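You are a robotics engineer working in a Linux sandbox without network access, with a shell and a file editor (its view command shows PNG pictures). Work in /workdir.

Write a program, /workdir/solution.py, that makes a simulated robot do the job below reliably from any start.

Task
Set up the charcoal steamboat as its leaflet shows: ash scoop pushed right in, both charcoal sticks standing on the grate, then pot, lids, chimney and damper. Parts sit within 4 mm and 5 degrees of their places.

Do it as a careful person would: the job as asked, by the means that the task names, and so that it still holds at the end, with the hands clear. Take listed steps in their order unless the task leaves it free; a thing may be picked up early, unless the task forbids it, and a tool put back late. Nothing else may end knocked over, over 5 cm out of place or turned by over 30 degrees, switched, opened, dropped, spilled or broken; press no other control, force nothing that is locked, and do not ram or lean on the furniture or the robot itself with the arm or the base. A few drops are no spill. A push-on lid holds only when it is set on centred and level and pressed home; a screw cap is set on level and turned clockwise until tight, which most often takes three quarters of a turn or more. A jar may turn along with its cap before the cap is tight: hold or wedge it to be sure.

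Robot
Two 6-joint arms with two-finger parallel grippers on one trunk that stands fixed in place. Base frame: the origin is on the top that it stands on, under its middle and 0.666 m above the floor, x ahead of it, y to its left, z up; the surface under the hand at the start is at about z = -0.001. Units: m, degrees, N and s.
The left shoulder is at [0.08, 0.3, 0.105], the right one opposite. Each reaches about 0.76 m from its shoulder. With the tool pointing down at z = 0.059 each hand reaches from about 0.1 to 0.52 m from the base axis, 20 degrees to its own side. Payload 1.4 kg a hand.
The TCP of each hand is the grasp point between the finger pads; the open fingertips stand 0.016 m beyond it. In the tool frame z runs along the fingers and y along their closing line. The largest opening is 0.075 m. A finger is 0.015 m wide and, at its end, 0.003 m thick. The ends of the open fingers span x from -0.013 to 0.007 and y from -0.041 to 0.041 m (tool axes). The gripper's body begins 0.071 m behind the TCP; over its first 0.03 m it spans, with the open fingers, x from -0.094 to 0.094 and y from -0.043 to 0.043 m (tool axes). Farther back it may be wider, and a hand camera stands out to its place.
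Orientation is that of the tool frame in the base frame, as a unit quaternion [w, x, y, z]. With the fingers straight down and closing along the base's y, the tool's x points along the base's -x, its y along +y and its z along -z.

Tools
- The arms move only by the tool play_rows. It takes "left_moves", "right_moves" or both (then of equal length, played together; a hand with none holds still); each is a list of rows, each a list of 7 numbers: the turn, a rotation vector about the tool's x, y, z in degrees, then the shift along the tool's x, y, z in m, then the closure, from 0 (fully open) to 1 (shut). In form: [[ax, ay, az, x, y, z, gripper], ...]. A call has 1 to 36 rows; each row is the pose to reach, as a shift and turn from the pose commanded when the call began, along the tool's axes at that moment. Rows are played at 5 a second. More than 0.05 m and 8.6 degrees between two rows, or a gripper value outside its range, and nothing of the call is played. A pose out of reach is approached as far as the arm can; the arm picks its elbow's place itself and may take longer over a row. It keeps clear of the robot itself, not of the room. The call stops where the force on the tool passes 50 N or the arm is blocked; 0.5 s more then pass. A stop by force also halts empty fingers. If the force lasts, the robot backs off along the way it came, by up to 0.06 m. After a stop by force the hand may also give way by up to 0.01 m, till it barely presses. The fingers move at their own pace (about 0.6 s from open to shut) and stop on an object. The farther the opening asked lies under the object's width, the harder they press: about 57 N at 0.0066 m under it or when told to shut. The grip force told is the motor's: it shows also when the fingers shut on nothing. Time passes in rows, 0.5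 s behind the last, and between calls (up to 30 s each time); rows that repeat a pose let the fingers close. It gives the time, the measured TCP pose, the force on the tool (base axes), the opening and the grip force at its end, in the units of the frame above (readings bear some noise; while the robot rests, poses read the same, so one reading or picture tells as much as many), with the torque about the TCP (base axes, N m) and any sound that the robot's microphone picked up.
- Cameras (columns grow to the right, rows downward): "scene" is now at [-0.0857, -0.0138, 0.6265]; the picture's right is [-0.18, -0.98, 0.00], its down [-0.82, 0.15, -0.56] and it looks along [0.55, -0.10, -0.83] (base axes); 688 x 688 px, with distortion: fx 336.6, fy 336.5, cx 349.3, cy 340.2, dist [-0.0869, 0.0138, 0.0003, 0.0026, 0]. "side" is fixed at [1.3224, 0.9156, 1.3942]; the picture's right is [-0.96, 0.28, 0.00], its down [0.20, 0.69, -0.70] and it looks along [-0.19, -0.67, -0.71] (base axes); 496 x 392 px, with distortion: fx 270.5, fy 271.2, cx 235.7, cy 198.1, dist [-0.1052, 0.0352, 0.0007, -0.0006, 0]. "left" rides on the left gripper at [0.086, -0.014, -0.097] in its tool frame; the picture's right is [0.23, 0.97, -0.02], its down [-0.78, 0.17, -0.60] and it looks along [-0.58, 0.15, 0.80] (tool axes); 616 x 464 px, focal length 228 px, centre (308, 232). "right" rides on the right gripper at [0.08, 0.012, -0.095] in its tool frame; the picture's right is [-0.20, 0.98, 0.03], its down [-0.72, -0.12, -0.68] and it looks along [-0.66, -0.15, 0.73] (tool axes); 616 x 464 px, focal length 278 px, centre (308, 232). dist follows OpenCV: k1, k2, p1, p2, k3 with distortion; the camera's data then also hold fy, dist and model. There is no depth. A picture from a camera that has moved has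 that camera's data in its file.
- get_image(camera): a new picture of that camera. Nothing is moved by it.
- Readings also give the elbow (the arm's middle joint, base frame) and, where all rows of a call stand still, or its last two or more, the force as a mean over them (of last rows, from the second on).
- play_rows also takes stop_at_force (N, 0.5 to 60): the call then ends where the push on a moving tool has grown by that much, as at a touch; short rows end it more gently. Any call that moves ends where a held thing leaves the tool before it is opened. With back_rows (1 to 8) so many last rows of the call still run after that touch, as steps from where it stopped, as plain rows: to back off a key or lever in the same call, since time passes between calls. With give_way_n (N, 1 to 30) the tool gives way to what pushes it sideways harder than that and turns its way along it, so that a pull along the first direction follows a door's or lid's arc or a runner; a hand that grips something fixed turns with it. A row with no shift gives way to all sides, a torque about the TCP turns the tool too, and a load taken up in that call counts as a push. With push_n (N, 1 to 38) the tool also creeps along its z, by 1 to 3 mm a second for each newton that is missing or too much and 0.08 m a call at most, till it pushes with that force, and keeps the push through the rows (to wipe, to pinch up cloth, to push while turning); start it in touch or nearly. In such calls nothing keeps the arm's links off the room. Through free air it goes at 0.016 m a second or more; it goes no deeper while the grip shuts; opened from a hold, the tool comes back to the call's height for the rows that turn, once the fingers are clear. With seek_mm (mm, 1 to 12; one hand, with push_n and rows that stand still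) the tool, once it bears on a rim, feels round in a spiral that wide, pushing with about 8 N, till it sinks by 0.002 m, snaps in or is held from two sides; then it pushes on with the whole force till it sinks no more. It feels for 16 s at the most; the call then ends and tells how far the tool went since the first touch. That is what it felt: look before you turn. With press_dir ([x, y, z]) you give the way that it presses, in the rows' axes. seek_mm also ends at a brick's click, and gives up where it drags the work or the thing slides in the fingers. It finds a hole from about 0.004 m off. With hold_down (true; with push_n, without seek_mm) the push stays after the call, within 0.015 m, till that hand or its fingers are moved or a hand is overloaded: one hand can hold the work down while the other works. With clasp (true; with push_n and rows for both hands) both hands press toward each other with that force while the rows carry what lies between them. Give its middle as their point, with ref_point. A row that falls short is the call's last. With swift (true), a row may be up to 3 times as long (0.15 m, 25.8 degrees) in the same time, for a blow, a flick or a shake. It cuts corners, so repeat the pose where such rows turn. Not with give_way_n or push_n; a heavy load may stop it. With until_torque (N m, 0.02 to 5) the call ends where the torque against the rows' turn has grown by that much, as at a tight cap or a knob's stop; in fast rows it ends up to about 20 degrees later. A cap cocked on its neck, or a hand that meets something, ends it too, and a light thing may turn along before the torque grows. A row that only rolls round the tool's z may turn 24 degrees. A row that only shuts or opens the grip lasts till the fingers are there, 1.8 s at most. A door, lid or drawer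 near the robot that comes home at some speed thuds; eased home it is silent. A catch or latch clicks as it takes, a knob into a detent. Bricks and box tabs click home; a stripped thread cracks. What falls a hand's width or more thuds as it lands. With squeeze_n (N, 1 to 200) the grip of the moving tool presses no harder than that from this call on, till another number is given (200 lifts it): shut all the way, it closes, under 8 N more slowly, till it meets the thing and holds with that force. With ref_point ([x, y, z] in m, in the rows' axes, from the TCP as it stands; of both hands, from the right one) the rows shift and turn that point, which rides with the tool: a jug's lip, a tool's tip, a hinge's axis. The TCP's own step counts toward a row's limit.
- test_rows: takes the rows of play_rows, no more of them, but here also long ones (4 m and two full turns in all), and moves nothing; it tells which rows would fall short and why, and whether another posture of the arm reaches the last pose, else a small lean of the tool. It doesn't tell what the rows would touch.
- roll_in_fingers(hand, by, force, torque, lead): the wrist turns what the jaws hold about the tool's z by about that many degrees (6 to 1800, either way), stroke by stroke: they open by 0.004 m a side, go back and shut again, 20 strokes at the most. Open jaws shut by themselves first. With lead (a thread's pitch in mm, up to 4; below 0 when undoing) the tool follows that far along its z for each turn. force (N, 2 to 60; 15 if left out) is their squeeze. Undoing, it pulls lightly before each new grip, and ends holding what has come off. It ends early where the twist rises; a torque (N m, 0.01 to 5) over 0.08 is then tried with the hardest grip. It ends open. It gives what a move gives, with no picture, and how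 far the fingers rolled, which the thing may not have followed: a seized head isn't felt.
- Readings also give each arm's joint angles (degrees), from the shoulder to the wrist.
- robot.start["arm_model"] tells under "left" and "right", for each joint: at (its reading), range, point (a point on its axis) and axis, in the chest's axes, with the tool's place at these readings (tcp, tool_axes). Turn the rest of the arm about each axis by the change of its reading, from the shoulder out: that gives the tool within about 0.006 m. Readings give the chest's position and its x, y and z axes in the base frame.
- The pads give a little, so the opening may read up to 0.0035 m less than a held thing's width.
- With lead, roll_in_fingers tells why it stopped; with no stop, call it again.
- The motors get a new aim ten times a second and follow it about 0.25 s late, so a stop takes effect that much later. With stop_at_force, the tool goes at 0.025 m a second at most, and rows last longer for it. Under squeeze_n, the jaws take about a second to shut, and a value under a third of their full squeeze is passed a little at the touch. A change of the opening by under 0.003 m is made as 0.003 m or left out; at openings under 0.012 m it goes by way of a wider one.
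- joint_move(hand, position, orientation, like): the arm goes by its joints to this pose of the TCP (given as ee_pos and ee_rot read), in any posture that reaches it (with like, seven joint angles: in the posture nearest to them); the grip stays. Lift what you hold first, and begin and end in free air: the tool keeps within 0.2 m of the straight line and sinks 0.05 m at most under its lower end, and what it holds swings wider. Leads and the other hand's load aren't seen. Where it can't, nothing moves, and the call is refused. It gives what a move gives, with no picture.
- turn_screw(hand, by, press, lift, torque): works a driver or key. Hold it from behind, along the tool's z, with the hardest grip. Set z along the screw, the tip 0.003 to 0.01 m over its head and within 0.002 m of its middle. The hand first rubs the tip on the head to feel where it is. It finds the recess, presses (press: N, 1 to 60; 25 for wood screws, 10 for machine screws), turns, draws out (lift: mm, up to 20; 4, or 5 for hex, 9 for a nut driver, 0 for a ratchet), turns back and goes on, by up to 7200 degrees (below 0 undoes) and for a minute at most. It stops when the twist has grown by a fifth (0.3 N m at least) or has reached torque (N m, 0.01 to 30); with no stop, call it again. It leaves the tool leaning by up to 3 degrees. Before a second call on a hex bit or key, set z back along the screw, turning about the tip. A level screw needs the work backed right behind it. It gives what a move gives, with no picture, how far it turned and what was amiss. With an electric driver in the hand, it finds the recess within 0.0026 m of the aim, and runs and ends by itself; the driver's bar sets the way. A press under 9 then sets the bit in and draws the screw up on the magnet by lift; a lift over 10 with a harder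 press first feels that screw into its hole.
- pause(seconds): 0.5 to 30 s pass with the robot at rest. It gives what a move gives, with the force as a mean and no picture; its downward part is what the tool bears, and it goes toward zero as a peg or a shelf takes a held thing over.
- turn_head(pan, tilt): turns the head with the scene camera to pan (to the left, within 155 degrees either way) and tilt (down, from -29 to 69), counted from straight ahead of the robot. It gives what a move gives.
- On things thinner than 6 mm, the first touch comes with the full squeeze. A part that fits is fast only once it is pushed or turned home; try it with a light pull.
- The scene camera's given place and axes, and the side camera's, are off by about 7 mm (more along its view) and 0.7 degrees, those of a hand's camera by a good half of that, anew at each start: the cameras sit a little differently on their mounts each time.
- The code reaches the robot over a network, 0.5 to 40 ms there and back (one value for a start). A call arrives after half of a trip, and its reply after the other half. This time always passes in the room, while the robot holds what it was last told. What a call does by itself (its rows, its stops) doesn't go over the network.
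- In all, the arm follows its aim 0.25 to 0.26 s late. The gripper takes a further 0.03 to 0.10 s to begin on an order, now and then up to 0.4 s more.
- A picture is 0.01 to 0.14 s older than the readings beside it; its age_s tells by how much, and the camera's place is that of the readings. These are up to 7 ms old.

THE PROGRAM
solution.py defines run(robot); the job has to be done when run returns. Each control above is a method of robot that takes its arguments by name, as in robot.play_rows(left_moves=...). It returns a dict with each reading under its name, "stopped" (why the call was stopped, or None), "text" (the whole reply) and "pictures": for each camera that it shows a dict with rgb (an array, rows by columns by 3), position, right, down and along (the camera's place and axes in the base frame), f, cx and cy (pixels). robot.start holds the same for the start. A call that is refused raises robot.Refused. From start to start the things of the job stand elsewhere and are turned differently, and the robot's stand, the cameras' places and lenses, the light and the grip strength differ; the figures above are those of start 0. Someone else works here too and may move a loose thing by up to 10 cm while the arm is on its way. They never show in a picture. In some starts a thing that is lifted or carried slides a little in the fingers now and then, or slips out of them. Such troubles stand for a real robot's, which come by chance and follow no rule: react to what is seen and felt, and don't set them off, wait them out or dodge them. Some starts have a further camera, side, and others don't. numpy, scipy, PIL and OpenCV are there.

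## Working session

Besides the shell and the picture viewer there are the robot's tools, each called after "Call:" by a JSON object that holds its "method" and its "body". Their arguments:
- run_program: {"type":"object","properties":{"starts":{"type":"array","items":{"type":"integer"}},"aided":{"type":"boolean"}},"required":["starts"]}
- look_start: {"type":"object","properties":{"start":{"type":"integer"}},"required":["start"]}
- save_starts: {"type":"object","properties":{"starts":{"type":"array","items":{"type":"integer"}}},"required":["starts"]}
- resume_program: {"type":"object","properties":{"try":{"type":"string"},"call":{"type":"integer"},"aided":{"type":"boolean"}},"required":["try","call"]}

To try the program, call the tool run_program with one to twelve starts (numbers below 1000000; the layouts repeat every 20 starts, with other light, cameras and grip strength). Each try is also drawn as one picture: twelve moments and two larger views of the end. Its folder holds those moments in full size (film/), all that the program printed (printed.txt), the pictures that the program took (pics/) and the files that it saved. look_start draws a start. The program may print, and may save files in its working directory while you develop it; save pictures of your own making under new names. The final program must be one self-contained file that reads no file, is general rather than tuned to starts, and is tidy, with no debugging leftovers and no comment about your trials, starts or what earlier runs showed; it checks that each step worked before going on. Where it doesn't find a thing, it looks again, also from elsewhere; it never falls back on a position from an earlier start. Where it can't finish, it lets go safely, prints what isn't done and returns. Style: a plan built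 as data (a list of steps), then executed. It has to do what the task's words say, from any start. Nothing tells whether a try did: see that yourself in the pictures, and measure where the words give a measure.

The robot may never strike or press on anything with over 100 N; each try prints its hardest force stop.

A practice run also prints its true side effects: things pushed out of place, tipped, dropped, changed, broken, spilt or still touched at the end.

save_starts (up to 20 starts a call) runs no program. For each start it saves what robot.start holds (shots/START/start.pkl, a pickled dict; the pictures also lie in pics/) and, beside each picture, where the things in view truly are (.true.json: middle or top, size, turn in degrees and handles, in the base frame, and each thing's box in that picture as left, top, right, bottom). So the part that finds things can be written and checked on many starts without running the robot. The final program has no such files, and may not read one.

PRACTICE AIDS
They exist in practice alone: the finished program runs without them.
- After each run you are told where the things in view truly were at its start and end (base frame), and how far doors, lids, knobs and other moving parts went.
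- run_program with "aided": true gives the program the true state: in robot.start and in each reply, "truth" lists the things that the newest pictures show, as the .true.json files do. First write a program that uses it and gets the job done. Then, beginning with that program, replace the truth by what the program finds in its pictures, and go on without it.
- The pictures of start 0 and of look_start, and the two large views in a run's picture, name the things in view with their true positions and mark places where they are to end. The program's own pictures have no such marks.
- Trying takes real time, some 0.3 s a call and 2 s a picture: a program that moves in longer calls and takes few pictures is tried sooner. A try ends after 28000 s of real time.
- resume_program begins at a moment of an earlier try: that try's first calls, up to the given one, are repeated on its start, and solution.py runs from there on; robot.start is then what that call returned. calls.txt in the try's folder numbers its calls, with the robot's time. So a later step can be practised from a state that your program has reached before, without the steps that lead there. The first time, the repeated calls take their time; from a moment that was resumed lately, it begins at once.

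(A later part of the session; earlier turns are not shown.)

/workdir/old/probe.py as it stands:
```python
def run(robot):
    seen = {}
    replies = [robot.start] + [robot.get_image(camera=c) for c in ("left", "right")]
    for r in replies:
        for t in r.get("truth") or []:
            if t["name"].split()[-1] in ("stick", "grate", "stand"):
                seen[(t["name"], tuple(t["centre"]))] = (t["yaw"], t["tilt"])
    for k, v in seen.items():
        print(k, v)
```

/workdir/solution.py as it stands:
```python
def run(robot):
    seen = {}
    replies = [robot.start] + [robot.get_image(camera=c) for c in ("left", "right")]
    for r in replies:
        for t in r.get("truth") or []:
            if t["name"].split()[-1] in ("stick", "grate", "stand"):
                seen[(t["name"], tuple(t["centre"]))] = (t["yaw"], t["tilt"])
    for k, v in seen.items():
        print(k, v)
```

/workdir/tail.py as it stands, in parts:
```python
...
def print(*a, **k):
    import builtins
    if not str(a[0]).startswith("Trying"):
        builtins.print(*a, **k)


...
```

Call:
{"method": "resume_program", "body": {"try": "031_start206", "call": 375, "aided": true}}

```text
start 206: the program ran to its end; ended at 590 s after 2 calls; force stops 0; side effects: none; picture: runs/032_start206/film.png
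truly, at the start (base frame, m): ash scoop middle [0.256, -0.171, 0.023], turned 95.0 degrees; fire grate middle [0.215, 0.11, 0.032], turned -115.0 degrees; charcoal stick middle [0.116, 0.193, 0.011], turned 94.0 degrees; charcoal stick middle [0.173, 0.236, 0.03], turned -175.0 degrees; steamboat pot middle [0.375, 0.171, 0.062], turned -97.0 degrees; half lid middle [0.424, -0.269, 0.022], turned 101.0 degrees; half lid middle [0.303, -0.285, 0.022], turned -83.0 degrees; chimney middle [0.419, -0.132, 0.044], turned 173.0 degrees; damper middle [0.43, -0.033, 0.026], turned -132.0 degrees; staff t-shirt middle [0.233, 0.448, 0.039], its own corners (two of the hem, then the upper outer ends) [[0.146, 0.432, 0.003], [0.24, 0.466, 0.0], [0.169, 0.321, 0.01], [0.163, 0.498, 0.0]], the middle of its top edge [0.338, 0.427, 0.003], 12% lying open; light soy bottle middle [0.546, -0.498, 0.12], turned 101.0 degrees; steamboat board middle [0.323, -0.042, 0.004], turned -85.0 degrees; steamboat stand middle [0.276, -0.047, 0.045], turned -85.0 degrees; steamboat leaflet middle [0.577, -0.02, 0.116], turned -85.0 degrees
truly, at the end (base frame, m): ash scoop middle [0.237, -0.051, 0.034], turned -85.0 degrees; fire grate middle [0.275, -0.047, 0.075], turned -85.0 degrees; charcoal stick middle [0.274, -0.026, 0.078], turned -26.0 degrees; steamboat pot middle [0.277, -0.048, 0.126], turned -84.0 degrees; half lid middle [0.273, 0.002, 0.144], turned -175.0 degrees; half lid middle [0.281, -0.095, 0.144], turned 5.0 degrees; chimney middle [0.278, -0.048, 0.194], turned 117.0 degrees; damper middle [0.277, -0.049, 0.239], turned -98.0 degrees; staff t-shirt middle [0.233, 0.448, 0.039], its own corners (two of the hem, then the upper outer ends) [[0.146, 0.432, 0.003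], [0.24, 0.466, 0.0], [0.169, 0.321, 0.01], [0.163, 0.498, 0.0]], the middle of its top edge [0.338, 0.427, 0.003], 12% lying open; light soy bottle middle [0.546, -0.498, 0.12], turned 101.0 degrees; steamboat stand middle [0.276, -0.047, 0.045], turned -85.0 degrees; steamboat board middle [0.323, -0.042, 0.004], turned -85.0 degrees; folded staff t-shirt middle [0.057, 0.674, 0.026], turned -84.0 degrees; folded staff t-shirt middle [0.052, 0.668, 0.008], turned -86.0 degrees
('fire grate', (0.275, -0.047, 0.075)) (-85.0, 0)
('charcoal stick', (0.274, -0.026, 0.078)) (-26.0, 180)
('charcoal stick', (0.278, -0.067, 0.078)) (-145.0, 0)
('steamboat stand', (0.276, -0.047, 0.045)) (-85.0, 0)
```

Call:
{"method": "resume_program", "body": {"try": "030_start213", "call": 326, "aided": true}}

```text
start 213: the program ran to its end; ended at 463 s after 2 calls; force stops 0; side effects: none; picture: runs/033_start213/film.png
truly, at the start (base frame, m): ash scoop middle [0.222, -0.19, 0.016], turned 83.0 degrees; fire grate middle [0.245, 0.094, 0.025], turned -50.0 degrees; charcoal stick middle [0.132, 0.146, 0.013], turned 33.0 degrees; charcoal stick middle [0.231, 0.189, 0.023], turned 144.0 degrees; steamboat pot middle [0.385, 0.154, 0.052], turned 175.0 degrees; half lid middle [0.342, -0.327, 0.016], turned -94.0 degrees; half lid middle [0.235, -0.305, 0.016], turned -107.0 degrees; chimney middle [0.423, -0.128, 0.036], turned 67.0 degrees; damper middle [0.436, -0.07, 0.02], turned 53.0 degrees; staff t-shirt middle [0.316, 0.426, 0.034], its own corners (two of the hem, then the upper outer ends) [[0.226, 0.425, -0.002], [0.327, 0.442, -0.005], [0.229, 0.311, 0.005], [0.255, 0.488, -0.005]], the middle of its top edge [0.417, 0.385, -0.002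], 12% lying open; steamboat leaflet middle [0.578, -0.11, 0.107], turned -94.0 degrees; steamboat board middle [0.318, -0.079, -0.001], turned -95.0 degrees; steamboat stand middle [0.269, -0.075, 0.037], turned -95.0 degrees
truly, at the end (base frame, m): ash scoop middle [0.232, -0.073, 0.026], turned -95.0 degrees; charcoal stick middle [0.268, -0.095, 0.067], turned -36.0 degrees; steamboat pot middle [0.268, -0.074, 0.11], turned 89.0 degrees; half lid middle [0.264, -0.119, 0.127], turned -5.0 degrees; half lid middle [0.272, -0.028, 0.127], turned 174.0 degrees; chimney middle [0.268, -0.074, 0.174], turned 32.0 degrees; damper middle [0.269, -0.074, 0.214], turned 18.0 degrees; staff t-shirt middle [0.316, 0.426, 0.034], its own corners (two of the hem, then the upper outer ends) [[0.226, 0.425, -0.002], [0.327, 0.442, -0.005], [0.229, 0.311, 0.005], [0.255, 0.488, -0.005]], the middle of its top edge [0.417, 0.385, -0.002], 12% lying open; steamboat stand middle [0.269, -0.075, 0.037], turned -95.0 degrees; steamboat board middle [0.318, -0.079, -0.001], turned -95.0 degrees; folded staff t-shirt middle [0.181, 0.683, 0.021], turned -94.0 degrees; folded staff t-shirt middle [0.175, 0.677, 0.003], turned -97.0 degrees; steamboat leaflet middle [0.578, -0.11, 0.107], turned -94.0 degrees
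('fire grate', (0.268, -0.074, 0.064)) (-96.0, 0)
('charcoal stick', (0.268, -0.095, 0.067)) (-36.0, 0)
('charcoal stick', (0.27, -0.055, 0.067)) (84.0, 0)
('steamboat stand', (0.269, -0.075, 0.037)) (-95.0, 0)
```

Call:
{"method": "resume_program", "body": {"try": "030_start210", "call": 446, "aided": true}}

```text
start 210: the program ran to its end; ended at 630 s after 2 calls; force stops 0; side effects: none; picture: runs/034_start210/film.png
truly, at the start (base frame, m): ash scoop middle [0.302, -0.18, 0.024], turned -107.0 degrees; fire grate middle [0.276, 0.086, 0.034], turned -103.0 degrees; charcoal stick middle [0.181, 0.178, 0.021], turned -129.0 degrees; charcoal stick middle [0.221, 0.266, 0.032], turned -15.0 degrees; steamboat pot middle [0.437, 0.192, 0.066], turned 43.0 degrees; half lid middle [0.496, -0.337, 0.024], turned 112.0 degrees; half lid middle [0.328, -0.407, 0.024], turned -114.0 degrees; chimney middle [0.524, -0.161, 0.047], turned -138.0 degrees; damper middle [0.512, -0.065, 0.028], turned 90.0 degrees; staff t-shirt middle [0.318, 0.485, 0.044], its own corners (two of the hem, then the upper outer ends) [[0.22, 0.472, 0.004], [0.329, 0.506, 0.001], [0.239, 0.349, 0.011], [0.244, 0.545, 0.0]], the middle of its top edge [0.434, 0.456, 0.004], 12% lying open; steamboat stand middle [0.334, -0.065, 0.048], turned -88.0 degrees; steamboat board middle [0.39, -0.063, 0.005], turned -88.0 degrees; steamboat leaflet middle [0.674, -0.053, 0.127], turned -88.0 degrees
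truly, at the end (base frame, m): ash scoop middle [0.294, -0.067, 0.036], turned -88.0 degrees; charcoal stick middle [0.334, -0.088, 0.083], turned 152.0 degrees; charcoal stick middle [0.333, -0.046, 0.083], turned -149.0 degrees; steamboat pot middle [0.334, -0.064, 0.133], turned -88.0 degrees; half lid middle [0.334, -0.014, 0.153], turned -178.0 degrees; half lid middle [0.337, -0.115, 0.153], turned 2.0 degrees; chimney middle [0.335, -0.064, 0.207], turned -164.0 degrees; damper middle [0.336, -0.065, 0.254], turned 62.0 degrees; staff t-shirt middle [0.318, 0.485, 0.044], its own corners (two of the hem, then the upper outer ends) [[0.22, 0.472, 0.004], [0.329, 0.506, 0.001], [0.239, 0.349, 0.011], [0.244, 0.545, 0.0]], the middle of its top edge [0.434, 0.456, 0.004], 12% lying open; steamboat stand middle [0.334, -0.065, 0.048], turned -88.0 degrees; steamboat board middle [0.39, -0.063, 0.005], turned -88.0 degrees
('fire grate', (0.334, -0.067, 0.079)) (-88.0, 0)
('charcoal stick', (0.334, -0.088, 0.083)) (152.0, 0)
('charcoal stick', (0.333, -0.046, 0.083)) (-149.0, 0)
('steamboat stand', (0.334, -0.065, 0.048)) (-88.0, 0)
```

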